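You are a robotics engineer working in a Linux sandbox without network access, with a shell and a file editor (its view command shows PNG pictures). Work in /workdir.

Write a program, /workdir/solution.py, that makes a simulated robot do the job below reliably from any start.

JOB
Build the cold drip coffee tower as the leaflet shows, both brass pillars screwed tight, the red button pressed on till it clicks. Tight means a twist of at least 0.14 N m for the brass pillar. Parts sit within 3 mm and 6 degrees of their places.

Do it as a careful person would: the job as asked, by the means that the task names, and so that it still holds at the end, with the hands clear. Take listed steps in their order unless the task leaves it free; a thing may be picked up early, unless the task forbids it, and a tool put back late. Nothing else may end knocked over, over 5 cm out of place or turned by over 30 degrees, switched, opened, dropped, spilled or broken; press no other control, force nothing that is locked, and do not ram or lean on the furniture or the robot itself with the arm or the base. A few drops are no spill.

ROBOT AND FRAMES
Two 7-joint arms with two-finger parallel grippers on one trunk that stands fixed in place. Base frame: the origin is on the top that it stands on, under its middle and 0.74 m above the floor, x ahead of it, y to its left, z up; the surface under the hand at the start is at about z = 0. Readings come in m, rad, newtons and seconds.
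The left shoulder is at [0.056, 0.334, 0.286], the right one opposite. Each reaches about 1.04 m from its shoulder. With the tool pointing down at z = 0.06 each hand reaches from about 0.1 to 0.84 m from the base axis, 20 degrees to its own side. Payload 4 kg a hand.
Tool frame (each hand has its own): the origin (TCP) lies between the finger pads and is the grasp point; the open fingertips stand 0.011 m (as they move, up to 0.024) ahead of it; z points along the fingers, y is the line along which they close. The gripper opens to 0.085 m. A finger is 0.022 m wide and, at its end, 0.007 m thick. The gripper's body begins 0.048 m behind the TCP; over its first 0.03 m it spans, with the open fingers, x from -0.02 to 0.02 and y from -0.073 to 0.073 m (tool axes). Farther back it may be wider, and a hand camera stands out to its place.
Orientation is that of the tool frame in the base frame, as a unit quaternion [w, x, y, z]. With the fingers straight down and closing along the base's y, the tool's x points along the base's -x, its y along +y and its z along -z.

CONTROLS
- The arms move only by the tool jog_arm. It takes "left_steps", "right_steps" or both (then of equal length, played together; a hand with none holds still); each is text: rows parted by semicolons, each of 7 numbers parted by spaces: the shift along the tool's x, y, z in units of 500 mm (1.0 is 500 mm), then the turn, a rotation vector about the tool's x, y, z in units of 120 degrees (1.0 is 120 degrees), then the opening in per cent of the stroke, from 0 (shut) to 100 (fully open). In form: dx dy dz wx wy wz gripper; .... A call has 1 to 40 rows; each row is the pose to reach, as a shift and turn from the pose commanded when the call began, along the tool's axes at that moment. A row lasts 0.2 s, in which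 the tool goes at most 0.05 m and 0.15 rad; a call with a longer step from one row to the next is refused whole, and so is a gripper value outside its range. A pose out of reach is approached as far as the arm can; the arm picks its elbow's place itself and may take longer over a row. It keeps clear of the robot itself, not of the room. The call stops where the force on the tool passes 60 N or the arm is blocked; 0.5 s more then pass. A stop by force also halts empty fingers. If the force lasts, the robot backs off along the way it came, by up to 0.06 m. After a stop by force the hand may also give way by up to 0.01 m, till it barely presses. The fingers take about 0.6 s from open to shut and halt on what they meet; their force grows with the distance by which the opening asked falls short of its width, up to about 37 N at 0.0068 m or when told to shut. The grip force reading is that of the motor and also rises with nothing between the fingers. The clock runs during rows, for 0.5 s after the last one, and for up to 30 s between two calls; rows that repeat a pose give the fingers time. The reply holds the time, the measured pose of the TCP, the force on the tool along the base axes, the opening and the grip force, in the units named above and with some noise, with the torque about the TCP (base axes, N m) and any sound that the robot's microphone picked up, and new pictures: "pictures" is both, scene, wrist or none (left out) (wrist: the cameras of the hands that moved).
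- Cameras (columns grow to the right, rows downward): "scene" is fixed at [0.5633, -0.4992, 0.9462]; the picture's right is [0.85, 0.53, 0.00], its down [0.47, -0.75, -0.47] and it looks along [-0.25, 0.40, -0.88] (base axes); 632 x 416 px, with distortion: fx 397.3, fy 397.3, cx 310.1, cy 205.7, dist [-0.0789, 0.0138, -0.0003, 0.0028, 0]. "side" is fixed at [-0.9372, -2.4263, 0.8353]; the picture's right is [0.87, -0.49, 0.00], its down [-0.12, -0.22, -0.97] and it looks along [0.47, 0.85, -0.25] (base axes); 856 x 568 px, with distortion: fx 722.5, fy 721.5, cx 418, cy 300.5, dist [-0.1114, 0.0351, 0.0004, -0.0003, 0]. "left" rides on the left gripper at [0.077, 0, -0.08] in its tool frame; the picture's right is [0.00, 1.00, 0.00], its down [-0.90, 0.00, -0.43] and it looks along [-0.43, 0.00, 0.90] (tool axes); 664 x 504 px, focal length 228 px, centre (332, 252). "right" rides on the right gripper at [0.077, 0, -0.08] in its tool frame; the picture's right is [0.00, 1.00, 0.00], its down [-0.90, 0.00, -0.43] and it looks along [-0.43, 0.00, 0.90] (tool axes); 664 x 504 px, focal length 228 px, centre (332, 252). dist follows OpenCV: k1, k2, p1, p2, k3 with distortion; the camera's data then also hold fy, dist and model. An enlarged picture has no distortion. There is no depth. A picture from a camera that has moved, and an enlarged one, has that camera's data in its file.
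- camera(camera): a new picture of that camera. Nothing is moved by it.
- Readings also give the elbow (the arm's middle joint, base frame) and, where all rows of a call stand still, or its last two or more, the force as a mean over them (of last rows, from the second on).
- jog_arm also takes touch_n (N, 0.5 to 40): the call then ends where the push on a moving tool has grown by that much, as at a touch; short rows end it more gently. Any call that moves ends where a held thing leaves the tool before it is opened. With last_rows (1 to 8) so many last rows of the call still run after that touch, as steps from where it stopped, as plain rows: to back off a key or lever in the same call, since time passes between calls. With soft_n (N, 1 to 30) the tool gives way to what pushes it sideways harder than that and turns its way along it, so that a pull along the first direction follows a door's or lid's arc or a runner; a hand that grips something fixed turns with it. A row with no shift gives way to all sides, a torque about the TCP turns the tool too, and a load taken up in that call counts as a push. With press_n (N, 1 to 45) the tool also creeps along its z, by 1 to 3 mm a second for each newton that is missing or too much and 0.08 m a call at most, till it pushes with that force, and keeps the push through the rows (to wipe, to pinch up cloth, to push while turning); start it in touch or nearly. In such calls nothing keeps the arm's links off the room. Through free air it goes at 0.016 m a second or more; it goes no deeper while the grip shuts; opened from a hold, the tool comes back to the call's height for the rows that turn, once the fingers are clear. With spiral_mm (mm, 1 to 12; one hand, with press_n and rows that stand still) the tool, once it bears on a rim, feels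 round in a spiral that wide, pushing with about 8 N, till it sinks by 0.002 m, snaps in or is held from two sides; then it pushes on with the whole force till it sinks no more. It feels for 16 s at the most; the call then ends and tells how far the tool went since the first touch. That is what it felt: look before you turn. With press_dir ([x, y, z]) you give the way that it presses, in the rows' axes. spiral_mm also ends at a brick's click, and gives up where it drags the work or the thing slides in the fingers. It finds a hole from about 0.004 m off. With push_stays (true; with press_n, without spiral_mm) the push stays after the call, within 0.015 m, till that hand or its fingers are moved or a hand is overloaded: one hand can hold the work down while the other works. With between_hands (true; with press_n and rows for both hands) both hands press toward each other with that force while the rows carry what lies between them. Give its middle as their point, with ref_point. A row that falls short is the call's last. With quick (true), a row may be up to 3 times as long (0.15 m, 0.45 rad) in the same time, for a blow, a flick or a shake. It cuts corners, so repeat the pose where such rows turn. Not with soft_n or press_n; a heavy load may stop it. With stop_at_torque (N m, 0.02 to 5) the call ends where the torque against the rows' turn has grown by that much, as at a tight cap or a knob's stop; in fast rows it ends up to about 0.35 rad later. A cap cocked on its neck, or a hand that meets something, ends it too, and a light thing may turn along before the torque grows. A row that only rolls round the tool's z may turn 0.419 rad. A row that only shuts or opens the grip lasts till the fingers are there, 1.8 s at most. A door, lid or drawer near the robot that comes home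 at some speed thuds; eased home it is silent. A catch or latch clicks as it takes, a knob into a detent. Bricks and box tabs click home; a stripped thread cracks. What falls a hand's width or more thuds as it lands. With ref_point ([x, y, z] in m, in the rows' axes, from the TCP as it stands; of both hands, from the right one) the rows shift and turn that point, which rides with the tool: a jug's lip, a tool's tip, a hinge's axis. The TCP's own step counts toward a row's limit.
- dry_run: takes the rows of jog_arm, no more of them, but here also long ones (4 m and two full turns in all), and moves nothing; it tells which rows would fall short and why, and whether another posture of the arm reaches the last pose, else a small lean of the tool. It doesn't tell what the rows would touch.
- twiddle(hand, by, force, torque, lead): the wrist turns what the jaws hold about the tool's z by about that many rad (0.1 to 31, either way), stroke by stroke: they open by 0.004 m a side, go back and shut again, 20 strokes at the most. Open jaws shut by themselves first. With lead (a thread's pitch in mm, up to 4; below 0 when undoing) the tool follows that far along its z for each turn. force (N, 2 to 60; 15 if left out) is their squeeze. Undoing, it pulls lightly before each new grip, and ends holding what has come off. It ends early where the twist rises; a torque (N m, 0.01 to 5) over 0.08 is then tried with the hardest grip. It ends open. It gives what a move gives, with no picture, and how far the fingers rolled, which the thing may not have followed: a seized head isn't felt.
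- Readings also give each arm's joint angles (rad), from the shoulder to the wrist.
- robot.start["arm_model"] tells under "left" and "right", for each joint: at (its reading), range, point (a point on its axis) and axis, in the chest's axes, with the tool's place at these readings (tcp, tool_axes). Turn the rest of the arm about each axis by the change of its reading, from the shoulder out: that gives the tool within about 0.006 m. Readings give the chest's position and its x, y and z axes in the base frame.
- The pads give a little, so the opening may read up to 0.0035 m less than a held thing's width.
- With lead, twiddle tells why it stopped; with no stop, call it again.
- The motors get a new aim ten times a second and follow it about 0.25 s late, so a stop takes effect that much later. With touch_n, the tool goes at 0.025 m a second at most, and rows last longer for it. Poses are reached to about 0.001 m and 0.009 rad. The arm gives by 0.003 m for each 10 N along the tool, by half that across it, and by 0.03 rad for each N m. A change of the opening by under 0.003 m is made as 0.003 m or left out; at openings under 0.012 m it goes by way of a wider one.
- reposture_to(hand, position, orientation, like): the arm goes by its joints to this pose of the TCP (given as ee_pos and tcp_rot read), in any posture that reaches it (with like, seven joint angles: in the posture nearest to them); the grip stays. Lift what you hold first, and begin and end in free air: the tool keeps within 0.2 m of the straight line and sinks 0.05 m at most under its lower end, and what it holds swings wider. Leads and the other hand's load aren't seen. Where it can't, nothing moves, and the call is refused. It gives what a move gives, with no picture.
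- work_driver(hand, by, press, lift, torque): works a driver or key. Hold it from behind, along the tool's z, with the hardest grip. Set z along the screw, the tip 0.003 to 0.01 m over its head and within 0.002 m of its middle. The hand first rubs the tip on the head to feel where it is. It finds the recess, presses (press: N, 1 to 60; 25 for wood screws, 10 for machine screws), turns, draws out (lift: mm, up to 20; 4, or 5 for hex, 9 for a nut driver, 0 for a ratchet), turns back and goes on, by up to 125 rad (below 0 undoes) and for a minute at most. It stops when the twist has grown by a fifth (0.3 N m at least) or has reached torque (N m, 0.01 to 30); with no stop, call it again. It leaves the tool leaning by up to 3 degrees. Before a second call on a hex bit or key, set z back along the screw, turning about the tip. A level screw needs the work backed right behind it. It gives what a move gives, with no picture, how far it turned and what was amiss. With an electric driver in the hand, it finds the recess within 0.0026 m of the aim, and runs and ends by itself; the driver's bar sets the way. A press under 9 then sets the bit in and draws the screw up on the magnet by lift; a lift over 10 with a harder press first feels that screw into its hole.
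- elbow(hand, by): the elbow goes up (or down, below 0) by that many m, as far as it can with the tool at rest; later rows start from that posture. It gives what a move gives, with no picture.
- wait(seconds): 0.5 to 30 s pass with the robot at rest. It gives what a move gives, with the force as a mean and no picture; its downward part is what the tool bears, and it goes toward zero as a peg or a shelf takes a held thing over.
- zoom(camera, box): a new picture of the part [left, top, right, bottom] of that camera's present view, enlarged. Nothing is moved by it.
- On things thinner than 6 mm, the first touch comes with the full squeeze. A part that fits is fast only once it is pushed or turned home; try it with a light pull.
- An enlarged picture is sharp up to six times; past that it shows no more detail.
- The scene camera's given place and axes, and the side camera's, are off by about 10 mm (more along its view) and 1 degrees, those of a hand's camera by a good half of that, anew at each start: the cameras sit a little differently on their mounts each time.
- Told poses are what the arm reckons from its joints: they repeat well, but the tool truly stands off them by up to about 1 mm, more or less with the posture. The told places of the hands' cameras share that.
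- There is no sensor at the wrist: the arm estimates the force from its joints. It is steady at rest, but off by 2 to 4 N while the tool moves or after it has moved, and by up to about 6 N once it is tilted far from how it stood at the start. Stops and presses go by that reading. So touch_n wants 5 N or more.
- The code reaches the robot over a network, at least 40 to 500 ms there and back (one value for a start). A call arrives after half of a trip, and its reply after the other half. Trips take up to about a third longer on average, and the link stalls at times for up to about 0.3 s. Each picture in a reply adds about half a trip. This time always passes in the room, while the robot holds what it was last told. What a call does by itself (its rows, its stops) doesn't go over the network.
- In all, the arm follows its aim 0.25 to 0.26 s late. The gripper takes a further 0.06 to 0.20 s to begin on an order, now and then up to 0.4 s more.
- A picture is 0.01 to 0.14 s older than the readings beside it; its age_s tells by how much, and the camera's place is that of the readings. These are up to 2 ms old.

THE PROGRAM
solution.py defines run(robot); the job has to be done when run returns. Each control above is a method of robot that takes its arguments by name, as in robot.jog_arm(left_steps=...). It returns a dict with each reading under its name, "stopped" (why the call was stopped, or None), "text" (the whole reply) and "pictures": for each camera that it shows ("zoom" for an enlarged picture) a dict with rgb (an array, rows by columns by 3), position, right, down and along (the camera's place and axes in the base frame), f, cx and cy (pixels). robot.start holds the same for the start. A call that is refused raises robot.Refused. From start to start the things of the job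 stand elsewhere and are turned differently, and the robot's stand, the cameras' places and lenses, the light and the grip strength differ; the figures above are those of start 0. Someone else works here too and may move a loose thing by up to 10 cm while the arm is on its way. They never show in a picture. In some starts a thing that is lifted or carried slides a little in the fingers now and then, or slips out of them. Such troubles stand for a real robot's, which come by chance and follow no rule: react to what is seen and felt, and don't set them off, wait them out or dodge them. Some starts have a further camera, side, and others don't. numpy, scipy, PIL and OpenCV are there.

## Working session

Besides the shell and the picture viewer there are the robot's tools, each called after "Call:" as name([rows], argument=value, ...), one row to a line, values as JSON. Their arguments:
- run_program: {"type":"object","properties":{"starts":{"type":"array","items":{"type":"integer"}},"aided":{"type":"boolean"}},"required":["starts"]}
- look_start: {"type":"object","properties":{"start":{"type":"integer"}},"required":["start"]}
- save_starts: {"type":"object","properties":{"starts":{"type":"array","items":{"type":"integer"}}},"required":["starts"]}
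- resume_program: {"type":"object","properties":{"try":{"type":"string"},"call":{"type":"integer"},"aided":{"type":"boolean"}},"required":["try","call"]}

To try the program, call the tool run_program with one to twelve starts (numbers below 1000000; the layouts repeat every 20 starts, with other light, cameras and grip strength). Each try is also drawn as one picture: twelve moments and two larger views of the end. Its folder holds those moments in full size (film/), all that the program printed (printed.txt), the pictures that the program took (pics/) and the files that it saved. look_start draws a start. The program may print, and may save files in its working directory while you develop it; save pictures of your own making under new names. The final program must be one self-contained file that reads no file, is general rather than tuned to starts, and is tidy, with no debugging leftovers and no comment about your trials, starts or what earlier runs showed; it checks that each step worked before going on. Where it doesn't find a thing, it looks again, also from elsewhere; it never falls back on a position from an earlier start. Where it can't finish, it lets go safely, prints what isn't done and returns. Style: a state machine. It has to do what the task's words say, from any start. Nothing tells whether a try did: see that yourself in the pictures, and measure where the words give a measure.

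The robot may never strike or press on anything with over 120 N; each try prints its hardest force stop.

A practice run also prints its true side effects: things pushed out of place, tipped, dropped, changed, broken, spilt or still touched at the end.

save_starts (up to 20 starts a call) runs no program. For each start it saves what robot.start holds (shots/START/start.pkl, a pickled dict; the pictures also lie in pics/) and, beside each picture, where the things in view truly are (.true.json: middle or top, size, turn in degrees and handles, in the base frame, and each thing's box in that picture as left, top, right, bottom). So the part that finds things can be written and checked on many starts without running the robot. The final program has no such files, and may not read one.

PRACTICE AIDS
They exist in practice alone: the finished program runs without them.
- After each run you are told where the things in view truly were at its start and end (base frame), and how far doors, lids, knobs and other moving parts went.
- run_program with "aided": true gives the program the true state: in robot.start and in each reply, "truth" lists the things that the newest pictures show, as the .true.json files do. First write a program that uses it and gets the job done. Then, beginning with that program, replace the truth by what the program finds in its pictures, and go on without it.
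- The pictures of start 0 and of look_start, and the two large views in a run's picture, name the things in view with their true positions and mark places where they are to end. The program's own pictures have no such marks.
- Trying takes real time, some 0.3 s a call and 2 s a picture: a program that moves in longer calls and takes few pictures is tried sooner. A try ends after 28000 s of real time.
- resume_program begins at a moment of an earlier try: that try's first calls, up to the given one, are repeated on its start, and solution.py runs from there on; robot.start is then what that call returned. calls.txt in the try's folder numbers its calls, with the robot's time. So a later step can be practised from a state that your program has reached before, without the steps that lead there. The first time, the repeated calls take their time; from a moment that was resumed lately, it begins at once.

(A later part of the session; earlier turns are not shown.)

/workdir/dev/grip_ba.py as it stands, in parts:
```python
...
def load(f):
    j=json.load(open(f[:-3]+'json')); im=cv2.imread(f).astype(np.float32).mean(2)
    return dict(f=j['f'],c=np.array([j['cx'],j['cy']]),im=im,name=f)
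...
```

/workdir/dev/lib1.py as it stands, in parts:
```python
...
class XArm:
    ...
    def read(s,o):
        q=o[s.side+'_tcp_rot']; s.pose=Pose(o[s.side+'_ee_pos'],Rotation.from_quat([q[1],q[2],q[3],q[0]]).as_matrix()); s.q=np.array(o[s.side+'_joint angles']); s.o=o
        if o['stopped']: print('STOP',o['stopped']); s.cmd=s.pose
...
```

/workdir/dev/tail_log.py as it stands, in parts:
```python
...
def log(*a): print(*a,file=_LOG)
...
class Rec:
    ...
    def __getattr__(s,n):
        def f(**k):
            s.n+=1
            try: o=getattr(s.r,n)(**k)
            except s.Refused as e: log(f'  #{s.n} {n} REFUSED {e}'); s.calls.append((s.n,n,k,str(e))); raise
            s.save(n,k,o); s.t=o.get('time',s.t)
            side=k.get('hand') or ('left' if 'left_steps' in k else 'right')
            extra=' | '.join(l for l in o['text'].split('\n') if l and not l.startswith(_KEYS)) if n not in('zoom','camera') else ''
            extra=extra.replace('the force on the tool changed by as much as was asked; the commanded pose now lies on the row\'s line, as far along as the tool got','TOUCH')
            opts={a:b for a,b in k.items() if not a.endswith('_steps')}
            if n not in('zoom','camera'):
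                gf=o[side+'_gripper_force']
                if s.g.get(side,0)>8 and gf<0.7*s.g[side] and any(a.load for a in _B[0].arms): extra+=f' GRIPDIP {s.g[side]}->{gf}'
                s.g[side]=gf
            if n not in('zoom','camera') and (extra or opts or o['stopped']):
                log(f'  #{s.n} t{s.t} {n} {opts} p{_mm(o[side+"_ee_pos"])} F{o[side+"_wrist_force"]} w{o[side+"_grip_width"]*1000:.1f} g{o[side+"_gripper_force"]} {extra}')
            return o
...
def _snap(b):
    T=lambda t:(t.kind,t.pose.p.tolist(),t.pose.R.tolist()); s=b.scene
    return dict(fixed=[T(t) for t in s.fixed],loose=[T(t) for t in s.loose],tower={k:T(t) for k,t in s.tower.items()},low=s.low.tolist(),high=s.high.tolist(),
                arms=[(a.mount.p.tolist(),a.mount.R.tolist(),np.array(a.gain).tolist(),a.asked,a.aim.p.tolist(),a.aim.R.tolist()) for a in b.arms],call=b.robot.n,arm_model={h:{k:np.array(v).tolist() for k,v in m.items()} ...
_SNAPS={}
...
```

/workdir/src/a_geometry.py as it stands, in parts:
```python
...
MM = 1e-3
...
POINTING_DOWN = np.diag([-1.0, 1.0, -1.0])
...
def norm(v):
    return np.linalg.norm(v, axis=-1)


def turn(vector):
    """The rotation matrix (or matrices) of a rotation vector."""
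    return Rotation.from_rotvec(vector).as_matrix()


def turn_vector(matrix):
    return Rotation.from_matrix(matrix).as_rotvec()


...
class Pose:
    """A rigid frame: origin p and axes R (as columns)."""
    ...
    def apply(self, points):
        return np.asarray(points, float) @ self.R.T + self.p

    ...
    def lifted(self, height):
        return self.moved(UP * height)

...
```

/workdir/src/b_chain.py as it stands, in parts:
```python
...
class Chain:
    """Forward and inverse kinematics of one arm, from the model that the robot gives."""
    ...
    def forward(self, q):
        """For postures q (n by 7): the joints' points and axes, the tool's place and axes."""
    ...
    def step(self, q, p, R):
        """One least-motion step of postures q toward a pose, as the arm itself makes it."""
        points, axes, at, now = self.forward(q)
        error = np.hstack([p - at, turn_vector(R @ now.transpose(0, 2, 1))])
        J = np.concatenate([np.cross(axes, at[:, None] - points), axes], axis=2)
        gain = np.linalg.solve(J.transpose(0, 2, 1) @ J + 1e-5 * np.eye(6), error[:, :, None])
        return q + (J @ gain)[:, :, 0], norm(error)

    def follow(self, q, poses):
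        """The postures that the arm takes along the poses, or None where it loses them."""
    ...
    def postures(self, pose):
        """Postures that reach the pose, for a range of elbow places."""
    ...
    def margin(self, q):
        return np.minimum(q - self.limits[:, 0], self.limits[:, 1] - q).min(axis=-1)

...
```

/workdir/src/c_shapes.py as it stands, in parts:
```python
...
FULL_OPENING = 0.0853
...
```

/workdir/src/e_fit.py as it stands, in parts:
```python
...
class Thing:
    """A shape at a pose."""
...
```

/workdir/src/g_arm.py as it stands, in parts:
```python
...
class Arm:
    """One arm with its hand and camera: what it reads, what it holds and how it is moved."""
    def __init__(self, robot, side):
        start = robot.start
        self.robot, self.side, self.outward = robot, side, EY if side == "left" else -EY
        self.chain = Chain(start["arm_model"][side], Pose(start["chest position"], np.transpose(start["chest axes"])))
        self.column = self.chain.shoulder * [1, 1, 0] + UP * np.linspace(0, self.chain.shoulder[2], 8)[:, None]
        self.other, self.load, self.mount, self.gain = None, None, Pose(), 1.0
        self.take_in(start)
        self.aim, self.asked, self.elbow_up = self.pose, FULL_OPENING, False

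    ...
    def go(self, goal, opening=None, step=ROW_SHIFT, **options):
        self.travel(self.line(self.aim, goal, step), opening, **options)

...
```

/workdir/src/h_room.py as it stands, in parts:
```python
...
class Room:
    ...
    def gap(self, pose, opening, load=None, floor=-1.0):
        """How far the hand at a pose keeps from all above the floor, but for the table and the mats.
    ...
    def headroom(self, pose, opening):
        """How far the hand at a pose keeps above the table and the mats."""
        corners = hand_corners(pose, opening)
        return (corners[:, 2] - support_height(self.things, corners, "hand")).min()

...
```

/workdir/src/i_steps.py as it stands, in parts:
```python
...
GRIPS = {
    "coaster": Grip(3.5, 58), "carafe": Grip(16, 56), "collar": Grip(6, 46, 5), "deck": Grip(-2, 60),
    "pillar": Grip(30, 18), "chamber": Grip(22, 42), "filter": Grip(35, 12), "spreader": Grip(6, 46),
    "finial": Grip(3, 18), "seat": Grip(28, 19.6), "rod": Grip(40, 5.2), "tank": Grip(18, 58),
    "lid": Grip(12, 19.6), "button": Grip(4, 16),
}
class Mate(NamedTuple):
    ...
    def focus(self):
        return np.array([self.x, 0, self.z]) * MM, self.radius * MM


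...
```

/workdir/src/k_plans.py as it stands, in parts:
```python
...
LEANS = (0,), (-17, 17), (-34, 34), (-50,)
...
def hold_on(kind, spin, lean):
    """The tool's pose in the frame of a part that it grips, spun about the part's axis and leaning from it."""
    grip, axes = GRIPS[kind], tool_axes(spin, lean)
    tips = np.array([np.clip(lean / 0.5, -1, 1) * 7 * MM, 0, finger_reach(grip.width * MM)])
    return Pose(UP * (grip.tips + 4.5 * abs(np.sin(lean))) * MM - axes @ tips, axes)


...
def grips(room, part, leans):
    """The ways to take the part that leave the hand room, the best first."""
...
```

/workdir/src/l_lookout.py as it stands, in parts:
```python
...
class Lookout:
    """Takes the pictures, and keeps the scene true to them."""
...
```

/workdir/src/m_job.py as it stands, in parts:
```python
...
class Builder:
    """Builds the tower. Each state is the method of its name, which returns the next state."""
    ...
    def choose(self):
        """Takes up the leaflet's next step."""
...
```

Call:
resume_program(try="015_start0", call=221)

```text
start 0: the program ran to its end; ended at 738 s after 83 calls; force stops 0; side effects: none; picture: runs/016_start0/film.png
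truly, at the start (base frame, m): drip tower base middle [0.299, 0.06, 0.061], turned -89.0 degrees; cork coaster middle [0.288, 0.214, 0.021], turned -93.0 degrees; glass carafe middle [0.324, -0.148, 0.036], turned 165.0 degrees; carafe collar middle [0.322, -0.285, 0.015], turned -98.0 degrees; walnut deck middle [0.363, 0.37, 0.02], turned -93.0 degrees; walnut deck middle [0.452, 0.364, 0.02], turned -93.0 degrees; pillar finial middle [0.383, 0.263, 0.019], turned 13.0 degrees; pillar finial middle [0.389, 0.095, 0.011], turned 179.0 degrees; amber coffee chamber middle [0.2, -0.205, 0.026], turned 171.0 degrees; stem filter middle [0.401, -0.239, 0.03], turned -169.0 degrees; drip spreader middle [0.452, -0.006, 0.007], turned -125.0 degrees; drip valve seat middle [0.563, -0.327, 0.02], turned 154.0 degrees; valve rod middle [0.415, -0.337, 0.05], turned -90.0 degrees; blue water tank middle [0.21, -0.325, 0.023], turned -58.0 degrees; tank lid middle [0.163, -0.103, 0.01], turned 24.0 degrees; brass pillar middle [0.45, 0.244, 0.051], turned -93.0 degrees
truly, at the end (base frame, m): drip tower base middle [0.299, 0.06, 0.061], turned -89.0 degrees; cork coaster middle [0.298, 0.06, 0.022], turned -63.0 degrees; glass carafe middle [0.298, 0.059, 0.052], turned 145.0 degrees; carafe collar middle [0.299, 0.059, 0.081], turned -87.0 degrees; walnut deck middle [0.298, 0.059, 0.104], turned 91.0 degrees; walnut deck middle [0.298, 0.06, 0.178], turned 91.0 degrees; pillar finial middle [0.383, 0.263, 0.019], turned 13.0 degrees; pillar finial middle [0.389, 0.095, 0.011], turned 179.0 degrees; amber coffee chamber middle [0.299, 0.059, 0.12], turned -129.0 degrees; stem filter middle [0.299, 0.059, 0.12], turned -164.0 degrees; drip spreader middle [0.299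, 0.059, 0.147], turned -115.0 degrees; drip valve seat middle [0.563, -0.327, 0.02], turned 154.0 degrees; valve rod middle [0.415, -0.337, 0.05], turned -90.0 degrees; blue water tank middle [0.21, -0.325, 0.023], turned -58.0 degrees; tank lid middle [0.163, -0.103, 0.01], turned 24.0 degrees; brass pillar middle [0.298, 0.118, 0.151], turned -126.0 degrees
first finial, approach: neither hand can get at it
first finial, approach: neither hand can get at it
Not done: first finial, second finial, seat, rod, tank, lid, button
```

```bash
cd /workdir && cat > dev/lg.sh <<'E'
#!/bin/sh
# lg.sh RUN : compact log
grep -v '^  search' /workdir/runs/$1/log.txt | grep -v '^locate\|^release\|^pick\|^insert\|^align\|^verify\|^carry\|  grip \|touch_n.: 12}.*g[0-9.]* $\|touch_n.: 7.0}.*g[0-9.]* $' | sed 's/lean\[0\. 0\.\] //; s/stopped in row //; s/ (\(left\|right\) hand)//; s/  */ /g' | cut -c1-${2:-210}
E
chmod +x dev/lg.sh; dev/lg.sh 016_start0
```

```text
== approach filter right #221 t0 real77
 plan right yaw 130 open 36 q [ 0.06 0.33 -0.24 2.04 0.1 0.79 -1.24]
 near 0.59 filter[ 399.9 -239.2 8. ] lean[0. 0.]
 fit#227 pick filter[ 400.2 -239.3 8. ] d[ 0.3 -0.1 0. ] tool-d[ 0.3 -0.2 -0. ] ev[0.61]
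 load#232 filter[ 400. -239.3 48.1] lean[-0.3 -0. ] tool-d[0. 0. 0.] -0.2:[0.48] -1.6:[0.43] -8.1:[0.39] -16.0:[0.15]
 yaw 140 q [ 0.8 0.46 -0.55 1.39 0.24 1.36 -2.05] grip 11.7
 load#234 filter[253.2 97.3 226.9] lean[-0.3 0.5] tool-d[-0. 0.5 2.7] -0.4:[0.49] -2.7:[0.57] -7.9:[0.31] -17.3:[0.14]
 fit#235 track_tower deck[297.2 59.2 100. ] yaw 91.0 d[-1.1 -0.9 -0. ] tool-d[-0.3 1.5 0. ] ev[0.5]
 fit#236 measure_mate chamber[298. 58.6 94. ] d[ 0. -0.3 -0. ] tool-d[0.2 0.2 0. ] ev[0.66]
 fit#240 side_view deck[297.7 59.1 100.2] yaw 91.0 d[ 0.6 -0.1 0.2] tool-d[ 0.5 -0.3 -0.2] ev[0.57]
 load#240 filter[297.9 57.8 155.4] lean[0.2 0.2] tool-d[ 0.5 0.7 -1.8] 1.8:[0.66, 0.28] 1.8:[0.66, 0.28] -11.5:[0.16, 0.16] -16.0:[0.13, 0.02]
 RESULT filter off [ 0.1 0.4 13.9]
 fit#247 side_view deck[297.8 59.2 100.2] yaw 91.0 d[ 0.6 -0. 0.2] tool-d[ 0.5 -0.4 -0.2] ev[0.61]
 fit#247 inspect filter[297.9 57.9 98.1] lean[0.1 0.4] d[-0.1 -0.7 0.1] tool-d[ 0.4 0.6 -0.1] ev[0.68, 0.17]
== approach spreader right #247 t642.5 real152
 plan right yaw 120 open 70 q [ 0.49 0.64 -0.32 1.5 0.21 1.04 -1.9 ]
 near 0.87 spreader[451.2 -5.8 0. ] lean[0. 0.]
 fit#252 pick spreader[451.5 -5.9 0. ] d[ 0.3 -0.2 -0. ] tool-d[ 0.3 -0.2 0. ] ev[0.6]
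 load#257 spreader[452. -6. 40.] lean[ 0. -0.] tool-d[0. 0. 0.] 0.1:[0.47] -0.6:[0.51] -9.0:[0.08] -14.7:[0.02]
 yaw 130 q [ 0.86 0.48 -0.44 1.44 0.21 1.26 -2.18] grip 46.0
 load#259 spreader[260. 103.6 230.8] lean[ 0.2 -0.1] tool-d[0. 0. 0.] 0.1:[0.66] -0.6:[0.7] -9.0:[0.15] -18.4:[0.13]
 fit#260 track_tower deck[297.2 59.2 100. ] yaw 91.0 d[-0. -0. -0.] tool-d[0. 0. 0.] ev[0.53]
 fit#261 measure_mate chamber[298. 58.4 93.9] d[ 0.1 -0.4 -0. ] tool-d[0.3 0.2 0. ] ev[0.69]
 fit#266 side_view deck[297.8 59.1 100.3] yaw 91.0 d[ 0.6 -0.1 0.3] tool-d[ 0.4 -0.4 -0.3] ev[0.55]
 load#266 spreader[297.9 58.5 154.4] lean[-0.1 0.4] tool-d[ 0.1 0.4 -0.5] 0.5:[0.58, 0.13] 0.3:[0.59, 0.13] -9.5:[0.19, 0.01] -21.9:[0.11, 0.01]
 #268 t680.5 jog_arm {'touch_n': 7.0} p[298.4 59.2 167. ] F[0.3, -0.4, 2.5] w46.0 g36.6 7: TOUCH
 RESULT spreader off [0.2 0.5 0.5]
 fit#273 side_view deck[297.8 59.2 100.3] yaw 91.0 d[ 0.6 -0. 0.3] tool-d[ 0.4 -0.4 -0.3] ev[0.59]
 fit#273 inspect spreader[298. 58.6 140.3] lean[-0.3 -0.5] d[-0. 0.2 0.3] tool-d[-0.1 -0.1 -0.3] ev[0.88, 0.19]
== approach upper deck right #273 t684.8 real233
 plan left yaw -93 open 84 q [ 0.01 0.39 0.13 1.91 -0.07 0.84 -1.35]
 near 0.71 deck[452.4 364.6 16.1] yaw 86.7
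 fit#279 pick deck[452.6 365. 16.2] yaw 86.7 d[0.1 0.4 0.1] tool-d[ 0.4 0.1 -0.1] ev[0.7]
 #283 t700.6 jog_arm {} p[452.5 365.2 72.8] F[0.9, 0.6, -2.6] w60.1 g9.6 GRIPDIP 36.2->9.6
 load#284 deck[452.8 365.5 53. ] lean[0.1 0.2] yaw 86.5 tool-d[0. 0.2 3.1] -1.4:[0.58] -3.1:[0.68] -3.7:[0.64] -17.2:[0.07] SLID
 yaw 92 q [ 0.49 0.07 -0.47 2. 0.04 1.07 0.55] grip 60.1
 load#286 deck[234.8 87.4 229.1] lean[-0.4 0.1] yaw -87.8 tool-d[-1. -0.1 -1. ] 0.8:[0.53] 1.0:[0.61] -6.6:[0.11] -19.0:[-0.01]
 fit#287 track_tower deck[298.3 60.2 100. ] yaw 91.1 d[1.1 1. 0. ] tool-d[-0.9 -1.1 -0. ] ev[0.2]
 fit#288 measure_mate pillar[299.7 1.7 107.9] d[0.2 1.8 0. ] tool-d[-1.7 -0.3 -0. ] ev[0.11]
 fit#289 measure_mate pillar[297.4 118.9 107.8] d[ 2.4 -1.4 -0. ] tool-d[ 1.5 -2.3 0.1] ev[0.34]
 fit#293 side_view deck[297. 59.5 100.1] yaw 91.1 d[-1.3 -0.7 0.1] tool-d[ 0.6 1.3 -0.1] ev[0.4]
 load#293 deck[298.5 60.1 202. ] lean[ 0.1 -0.3] yaw -88.9 tool-d[-0.5 -0.3 0.8] -0.8:[0.64, 0.53] -0.8:[0.64, 0.53] -8.7:[0.1, 0.06] -16.5:[-0.03, 0.02]
 #295 t721.2 jog_arm {'touch_n': 7.0} p[298. 59. 193.9] F[-0.6, -0.3, 0.5] w60.1 g36.3 14: TOUCH
 RESULT upper deck off [-0.4 -0.1 -0.3]
 fit#300 side_view deck[297. 59.5 100.1] yaw 91.1 d[-1.3 -0.7 0.2] tool-d[ 0.7 1.3 -0.2] ev[0.44]
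 fit#300 inspect deck[298.1 60.5 173.9] lean[ 0.2 -0.1] yaw 91.2 d[-0.5 0.1 -0.8] tool-d[-0.1 0.5 0.8] ev[0.6, 0.43]
== approach first finial left #300 t724.9 real321
 !! Trouble neither hand can get at it
recover first finial left #300 t724.9 real321
== approach first finial left #302 t728.6 real325
 !! Trouble neither hand can get at it
finish first finial left #302 t728.6 real325
```

```bash
cd /workdir && cat > dev/mock.py <<'E'
"""kinematic mock: planning only"""
exec(open('/workdir/dev/common.py').read())
def _q(R): x,y,z,w=Rotation.from_matrix(R).as_quat(); return [w,x,y,z]
class Mock:
    class Refused(Exception): pass
    def __init__(s,start):
        s.start=start; chest=Pose(start['chest position'],np.transpose(start['chest axes']))
        s.ch={h:Chain(start['arm_model'][h],chest) for h in('left','right')}; s.q={h:np.array(start[h+'_joint angles']) for h in s.ch}; s.w={h:start[h+'_grip_width'] for h in s.ch}
        s.P={h:Pose(start[h+'_ee_pos'],Rotation.from_quat(np.roll(start[h+'_tcp_rot'],-1)).as_matrix()) for h in s.ch}; s.rows=0; s.b=None
    def reply(s,text='',stopped=None):
        o=dict(text=text,stopped=stopped)
        for h in s.ch: o.update({h+'_ee_pos':s.P[h].p,h+'_tcp_rot':_q(s.P[h].R),h+'_joint angles':s.q[h],h+'_grip_width':s.w[h],h+'_wrist_force':[0,0,0]})
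        return o
    def jog_arm(s,**k):
        h='left' if 'left_steps' in k else 'right'; R=np.array([r.split() for r in k[h+'_steps'].split(';')],float); s.rows+=len(R)
        assert len(R)<=40; d=np.diff(np.vstack([np.zeros(7),R]),axis=0); assert norm(d[:,:3]).max()*.5<=.0501,'long row'
        P=[s.P[h]*Pose(r[:3]*.5,turn(r[3:6]*np.radians(120))) for r in R]
        assert max(norm(turn_vector(a.R.T@b.R)) for a,b in zip([s.P[h]]+P,P))<=.1501,'long turn'
        Q=s.ch[h].follow(s.q[h],P)
        if Q is None or s.ch[h].margin(Q).min()<0: print('   MOCK: cannot follow',h,None if Q is None else Q[np.argmin(s.ch[h].margin(Q))]); return s.reply(stopped='mock')
        s.q[h],s.P[h]=Q[-1],P[-1]; w=R[-1,6]/100*FULL_OPENING; b=s.b
        s.w[h]=max(w,b.held_width(h))
        return s.reply('click')
    def twiddle(s,hand,**k): s.w[hand]=.028; return s.reply('twist torque',stopped='the twist at the wrist rose to the torque asked for')
    def elbow(s,hand,by):
        Q=s.ch[hand].postures(s.P[hand]); Q=Q[norm(Q-s.q[hand])<3]; z=s.ch[hand].forward(Q)[0][:,3,2]; s.q[hand]=Q[np.argmax(z-.001*norm(Q-s.q[hand]))]; return s.reply()
def load_scene(b,S):
    T=lambda k,p,R:Thing(k,Pose(p,R)); s=b.scene; s.fixed=[T(*t) for t in S['fixed']]; s.loose=[T(*t) for t in S['loose']]; s.tower={k:T(*t) for k,t in S['tower'].items()}; s.low,s.high=np.array(S['low']),np.array(S['high'])
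def mocked(run,n=None):
    S=list(pickle.load(open(f'/workdir/runs/{run}/snaps.pkl','rb')).values()); S=S[0] if n is None else [s for s in S if len(s['tower'])-1==n][0]
    C=[c[3] for c in pickle.load(open(f'/workdir/runs/{run}/calls.pkl','rb')) if c[0]<=S['call'] and isinstance(c[3],dict) and 'left_tcp_rot' in c[3]]
    m=Mock({**C[-1],'arm_model':S['arm_model']}); b=Builder(m); m.b=b; load_scene(b,S)
    for a in b.arms: a.elbow_up=True
    b.held_width=lambda h: b.plan.width if hasattr(b.plan,'width') and b.arm.side==h else GRIPS[b.step.kind].width*MM if b.step and b.arm.side==h and b.plan else 0
    return b
Arm.look=lambda *a,**k:None
Arm.lower=lambda s,height,step=.002,touch=7:bool(s.go(s.aim.lifted(height+(.004 if step==.002 else 0)-s.aim.p[2])))
fit=lambda t,*a,**k:t
evidence=lambda *a,**k:1
Lookout.recheck=lambda *a:False
Lookout.track_tower=lambda *a:False
Lookout.measure_load=lambda *a,**k:None
Lookout.measure_mate=lambda s,arm,m:s.scene.tower[m.step].pose.apply(m.focus[0])
Lookout.inspect=lambda s,arm,p:(p,1)
E
python3 - <<'E'
exec(open('dev/mock.py').read())
b=mocked('016_start0',10); b.choose(); part=b.part; print(part.pose.p,[ (t.kind,t.pose.p) for t in b.scene.fixed],b.scene.high)
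for arm in b.arms:
    room=b.scene.room(arm,part,alone=True)
    print(arm.side,[len(grips(room,part,l)) for l in LEANS])
    for spin in np.radians(np.arange(0,360,30)):
        g=part.pose*hold_on('finial',spin,0)
        print(round(np.degrees(Pose(R=g.R@POINTING_DOWN).yaw)),round(room.headroom(g,.018)*1000,1),round(room.gap(g,.018)*1000,1),round(room.gap(g,.042)*1000,1),len(arm.chain.postures(g)),end=' | ')
    print()
E
```

```text
[ 0.389  0.095 -0.002] [('leaflet', array([0.595, 0.045, 0.13 ])), ('mat', array([ 0.385, -0.217, -0.001])), ('mat', array([ 0.369,  0.315, -0.001])), ('socket', array([ 0.415, -0.339,  0.006])), ('ring', array([ 0.387, -0.275,  0.007]))] [0.73 0.64]
right [0, 0, 0, 0]
0 0.8 -17.0 -17.0 25 | 30 0.8 -17.0 -17.0 30 | 60 0.8 -13.4 -13.4 30 | 90 0.8 -5.8 -8.7 29 | 120 0.8 -4.7 -7.1 33 | 150 0.8 -1.8 -1.8 33 | 180 0.8 14.0 14.0 33 | -150 0.8 -1.1 -1.1 33 | -120 0.8 -4.6 -5.7 33 | -90 0.8 -5.8 -8.7 33 | -60 0.8 -11.8 -11.8 33 | -30 0.8 -17.0 -17.0 33 | 
left [0, 0, 0, 0]
0 0.8 -17.0 -17.0 29 | 30 0.8 -17.0 -17.0 20 | 60 0.8 -13.4 -13.4 30 | 90 0.8 -5.8 -8.7 30 | 120 0.8 -4.7 -7.1 30 | 150 0.8 -1.8 -1.8 30 | 180 0.8 14.0 14.0 30 | -150 0.8 -1.1 -1.1 30 | -120 0.8 -4.6 -5.7 30 | -90 0.8 -5.8 -8.7 28 | -60 0.8 -11.8 -11.8 28 | -30 0.8 -17.0 -17.0 29 | 
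```

```bash
cd /workdir; ls; ls src dev runs; wc -l src/*
```

```text
dev
pics
runs
shots
solution.py
src
start0
dev:
ba.py
build.py
common.py
dims.py
dims2.py
ex_base.py
grid.py
grip.pkl
grip_ba.py
grip_ba2.py
he.pkl
kin0.py
lay.png
lay.py
lay2.py
leaf_a.png
leaf_b.png
leaf_c.png
leaflet.png
lg.sh
lib0.py
lib1.py
mock.py
mounts.pkl
resume.py
scenes0.png
scenes1.png
show_head.py
side.py
stitch.py
sub.py
t.png
t2.png
t3.png
t_base.py
t_col.py
t_det.py
t_det2.py
t_det3.py
t_he.py
t_he2.py
t_hold.py
t_leaf.py
t_parts.py
t_parts2.py
tail_log.py
tail_survey.py

runs:
002_start0
003_start0
004_start0
005_start0
006_start0
006_start1
006_start2
006_start3
007_start0
007_start16
007_start3
008_start0
008_start2
008_start3
009_start0
009_start2
010_start23
010_start25
010_start27
012_start1
012_start35
013_start0
014_start0
015_start0
016_start0

src:
a_geometry.py
b_chain.py
c_shapes.py
c_sparts.py
d_vision.py
e_fit.py
f_search.py
g_arm.py
h_room.py
i_steps.py
j_scene.py
k_plans.py
l_lookout.py
m_job.py
  111 src/a_geometry.py
   83 src/b_chain.py
  214 src/c_shapes.py
   60 src/c_sparts.py
  202 src/d_vision.py
  122 src/e_fit.py
  159 src/f_search.py
  158 src/g_arm.py
   84 src/h_room.py
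   67 src/i_steps.py
   67 src/j_scene.py
   91 src/k_plans.py
  194 src/l_lookout.py
  278 src/m_job.py
 1890 total
```

```bash
cd /workdir; cat src/m_job.py
```

```text
# ------------------------------------------------------------ state machine

TRIES_A_STEP = 8
TIGHT = 0.2


class State(enum.Enum):
    (SURVEY, CHOOSE, SEARCH, APPROACH, LOCATE, PICK, CARRY, SET_DOWN, ALIGN, INSERT, SCREW, CLICK, RELEASE, VERIFY,
     RECOVER, FINISH, DONE) = range(17)


class Builder:
    """Builds the tower. Each state is the method of its name, which returns the next state."""

    def __init__(self, robot):
        self.robot, self.scene = robot, Scene()
        self.arms = right, left = Arm(robot, "right"), Arm(robot, "left")
        right.other, left.other = left, right
        self.lookout = Lookout(self.arms, self.scene)
        self.arm, self.step, self.tries = right, None, 0
        self.part = self.plan = self.seat = self.placing = self.gate = self.last_seen = None

    def run(self):
        state = State.SURVEY
        while state is not State.DONE:
            try:
                state = getattr(self, state.name.lower())()
            except (Trouble, self.robot.Refused) as trouble:
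                print(f"{self.step.name if self.step else 'start'}, {state.name.lower()}: {trouble}")
                self.tries += 1
                state = (State.DONE if state is State.FINISH else
                         State.RECOVER if self.tries < TRIES_A_STEP and self.step else State.FINISH)

    # ........................................................ getting the part

    def survey(self):
        """Looks over the whole table."""
        for arm in self.arms:
            arm.calibrate_camera()
            arm.go(arm.aim.lifted(max(0, 0.34 - arm.aim.p[2])))
        self.lookout.survey()
        if not self.scene.tower:
            raise Trouble("the base is not to be seen")
        return State.CHOOSE

    def choose(self):
        """Takes up the leaflet's next step."""
        step = next((step for step in STEPS if step.name not in self.scene.tower), None)
        if step is None:
            return State.FINISH
        if step is not self.step:
            self.step, self.tries, self.last_seen = step, 0, None
        parts = [thing for thing in self.scene.loose if thing.kind == step.kind]
        if not parts:
            return State.SEARCH
        self.part = min(parts, key=lambda part: norm(part.middle - self.scene.tower["base"].middle))
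        return State.APPROACH

    def search(self):
        """Looks for the part, whose place is not known."""
        thing = self.lookout.find_anew(self.step.kind, self.last_seen)
        self.last_seen = None
        if not thing:
            self.tries += 2
            raise Trouble("it is nowhere to be seen")
        self.scene.add(thing)
        return State.CHOOSE

    def approach(self):
        """Chooses the arm and the grip, and brings the hand over the part."""
        part, spot = self.part, np.mean(self.scene.spots(self.step), axis=0)
        arms = self.arms[::-1] if part.middle[1] > self.scene.tower["base"].pose.p[1] else self.arms
        if part.pose.tilt > 0.6:
            raise Trouble("it has fallen over")
        for leans, arm, parked in itertools.product(LEANS, arms, (False, True)):
            if not grips(self.scene.room(arm, part, alone=True), part, leans):
                continue
            self.lookout.park(arm.other) if parked else self.lookout.watch(arm.other, spot)
            room = self.scene.room(arm)
            for plan in grips(self.scene.room(arm, part), part, leans):
                grasp = part.pose * plan.hold
                rows = room.route(drawn_back(grasp, TRAVEL_HEIGHT), plan.opening, [grasp])
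                if rows:
                    self.arm, self.plan = arm, plan
                    arm.travel(rows, plan.opening)
                    return State.LOCATE
        raise Trouble("neither hand can get at it")

    def locate(self):
        """Looks from close by where the part and its neighbours are now."""
        self.last_seen = self.part.middle
        return State.APPROACH if self.lookout.recheck(self.arm, self.part) else State.PICK

    def pick(self):
        """Closes the fingers on the part and lifts it."""
        arm, part, grip = self.arm, self.part, GRIPS[self.part.kind]
        arm.go(drawn_back(part.pose * self.plan.hold, part.top + 0.012))
        views, others = [arm.look(part.middle, part.shape.size + 0.005)], self.scene.things(part)
        seen = fit(part, views, leeway_of([0.002, 0.002, 0.0007], 0.02 * (part.pose.tilt > 0.01),
                                          0.02 * (not part.shape.round)), others)
        if evidence(seen, views, others) < LIKELY:
            raise Trouble("it is not under the hand")
        part.pose = seen.pose
        grasp = part.pose * self.plan.hold
        arm.settle(drawn_back(grasp, part.top + 0.008))
        arm.go(grasp, step=0.005, touch_n=12)
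        arm.grip((grip.width - grip.squeeze) * MM)
        if not -4.5 < arm.opening / MM - grip.width < 2:
            raise Trouble(f"the fingers closed to {arm.opening / MM:.0f} mm, not on it")
        held = arm.pose.inverse() * part.pose
        self.scene.loose.remove(part)
        arm.load = part.at(held.moved(-EY * held.apply(UP * grip.tips * MM)[1]))
        arm.go(arm.aim.lifted(0.04), step=0.015)
        return State.CARRY

    # ..................................................... putting it in place

    def carry(self):
        """Brings the part over the tower, a little aside so that the camera sees where it is to go."""
        arm, scene, spots = self.arm, self.scene, self.scene.spots(self.step)
        self.lookout.measure_load(arm)
        self.lookout.watch(arm.other, np.mean(spots, axis=0))
        self.seat, room = scene.seated(self.step, spots), scene.room(arm)
        for hand in placings(room, self.seat, self.lowest_tips()):
            over = hand.lifted(scene.top + 0.01 + SLIDE - self.seat.p[2])
            ahead, beside = unit(np.cross(over.R[:, 1], UP)), over.R[:, 1]
            for aside in (0.06 * ahead,) if self.part.shape.round else (0.06 * beside, -0.06 * beside):
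                peek = over.moved(aside + 0.03 * ahead * (not self.part.shape.round))
                rows = room.gap(peek, arm.opening, arm.load) > 0.008 and room.route(peek, arm.opening, [over, hand])
                if rows:
                    self.placing = hand * arm.load.pose
                    arm.travel(rows)
                    return State.ALIGN
        return State.SET_DOWN

    def set_down(self):
        """Stands the part on a free place of the table, to take it anew from above."""
        arm, room = self.arm, self.scene.room(self.arm)
        for place in free_places(self.scene, arm, arm.held):
            for hand in placings(room, upright(place)):
                rows = room.route(hand.lifted(0.01 + SLIDE), arm.opening, [hand])
                if rows:
                    self.placing = hand * arm.load.pose
                    arm.travel(rows)
                    self.lookout.measure_load(arm)
                    hand = self.placing * arm.load.pose.inverse()
                    arm.go(hand.lifted(arm.aim.p[2] - hand.p[2]))
                    arm.lower(hand.p[2] - 0.003)
                    self.scene.add(self.part.at(self.placing))
                    self.let_go(TRAVEL_HEIGHT)
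                    self.tries += 1
                    return State.CHOOSE
        raise Trouble("the hand finds no way to put it down")

    def align(self):
        """Measures the mates, brings the part just over them and measures how it sits in the fingers."""
        arm, step, lookout = self.arm, self.step, self.lookout
        lookout.measure_load(arm)
        if lookout.track_tower(arm):
            return State.CARRY
        self.seat = self.scene.seated(step, [lookout.measure_mate(arm, mate) for mate in step.mates])
        self.gate = self.seat.lifted(step.guided * MM)
        if step.gate:
            self.gate = Pose(lookout.measure_mate(arm, step.gate) - UP * LID_BORE, self.seat.R)
        hover = self.hand_for(self.gate).lifted(0.008)
        arm.settle(hover.lifted(max(0, arm.aim.p[2] - hover.p[2])), ROW_SHIFT)
        if arm.lower(hover.p[2], 0.005):
            raise Trouble("it met something above its place")
        lookout.measure_load(arm, from_side=True)
        return State.INSERT

    def insert(self):
        """Lowers the part into its place until it bears, and feels for the way in where it bears too soon."""
        arm, step = self.arm, self.step
        arm.settle(self.hand_for(self.gate).lifted(0.003))
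        if step.gate:
            self.feed(self.hand_for(self.gate).p[2] - 0.008, 0)
            arm.settle(self.hand_for(self.seat).lifted((step.guided + 3) * MM), 0.003)
        end = self.hand_for(self.seat).lifted(step.short * MM)
        lacking = self.lowest_tips() - hand_corners(end, arm.opening)[:, 2].min()
        if lacking < 0:
            self.feed(end.p[2], 0.004)
        elif arm.lower(end.p[2] + lacking):
            raise Trouble("it met the chamber's rim")
        return {"pillar": State.SCREW, "button": State.CLICK}.get(step.kind, State.RELEASE)

    def screw(self):
        """Turns the pillar down its stud until it is tight."""
        arm = self.arm
        arm.load = None
        for _ in range(4):
            arm.command(self.robot.twiddle, hand=arm.side, by=31, force=20, torque=TIGHT, lead=1.5)
            if "twist" in arm.told:
                break
        arm.asked = arm.opening
        return State.RELEASE

    def click(self):
        """Presses the button onto the rod."""
        self.arm.jog([self.arm.aim] * 15, press_n=32)
        return State.RELEASE

    def release(self):
        """Opens the fingers and draws the hand up and away."""
        self.let_go(max(self.scene.top, self.part.at(self.seat).top) + 0.02)
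        return State.VERIFY

    def verify(self):
        """Sees whether the part sits where it should."""
        part = self.part.at(self.seat)
        self.arm.grip(FULL_OPENING)
        seen, sure = self.lookout.inspect(self.arm, part)
        if part.kind == "rod":
            part = seen
        elif part.kind not in ("pillar", "finial"):
            part = part.at(Pose([*seen.pose.p[:2], part.pose.p[2]], part.pose.R))
        self.scene.tower[self.step.name] = part
        return State.CHOOSE

    # ....................................................... mishaps, the end

    def recover(self):
        """Draws the hand back, with the part if it still has it."""
        arm = self.arm
        if arm.load and arm.opening > arm.asked + 0.8 * MM:
            arm.go(arm.aim.lifted(0.04), step=0.01)
            return State.CARRY
        if arm.load:
            self.last_seen, arm.load = arm.held.middle, None
        arm.grip(max(arm.opening, GRIPS[self.step.kind].width * MM + LET_GO))
        arm.go(drawn_back(arm.aim, TRAVEL_HEIGHT))
        return State.CHOOSE

    def finish(self):
        """Clears the hands and tells what is left undone."""
        left = [step.name for step in STEPS if step.name not in self.scene.tower]
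        print("Not done: " + ", ".join(left) if left else "The tower is built.")
        for arm in self.arms:
            if not arm.load:
                self.lookout.park(arm)
        return State.DONE

    # ................................................................ helpers

    def hand_for(self, place):
        """The pose of the hand that has its load at a place, turned about its axis as was planned."""
        spin = wrap(self.placing.yaw - place.yaw)
        if not self.part.shape.round:
            spin = np.pi * round(spin / np.pi)
        return place.turned(UP * spin) * self.arm.load.pose.inverse()

    def lowest_tips(self):
        """How low the finger tips may go: they don't fit into the chamber with the filter."""
        return self.scene.tower["chamber"].top + 1.5 * MM if self.step.kind == "filter" else 0.0

    def feed(self, height, beyond):
        """Lowers the hand to a height, or up to so much farther until its load bears."""
        arm = self.arm
        for _ in range(2):
            if not arm.lower(height - beyond) or arm.pose.p[2] < height + 1.5 * MM:
                return
            arm.jog([arm.aim] * 3, press_n=10, spiral_mm=3)
            if arm.pose.p[2] < height + 1.5 * MM:
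                return
        raise Trouble(f"it stays {(arm.pose.p[2] - height) / MM:.0f} mm above its place")

    def let_go(self, height):
        """Opens the fingers a little and draws them back until their tips are at a height."""
        arm = self.arm
        arm.load = None
        arm.grip(GRIPS[self.step.kind].width * MM + LET_GO)
        arm.go(arm.aim.lifted(max(0, height - hand_corners(arm.aim, arm.opening)[:, 2].min())), step=0.02)


def run(robot):
    Builder(robot).run()
```

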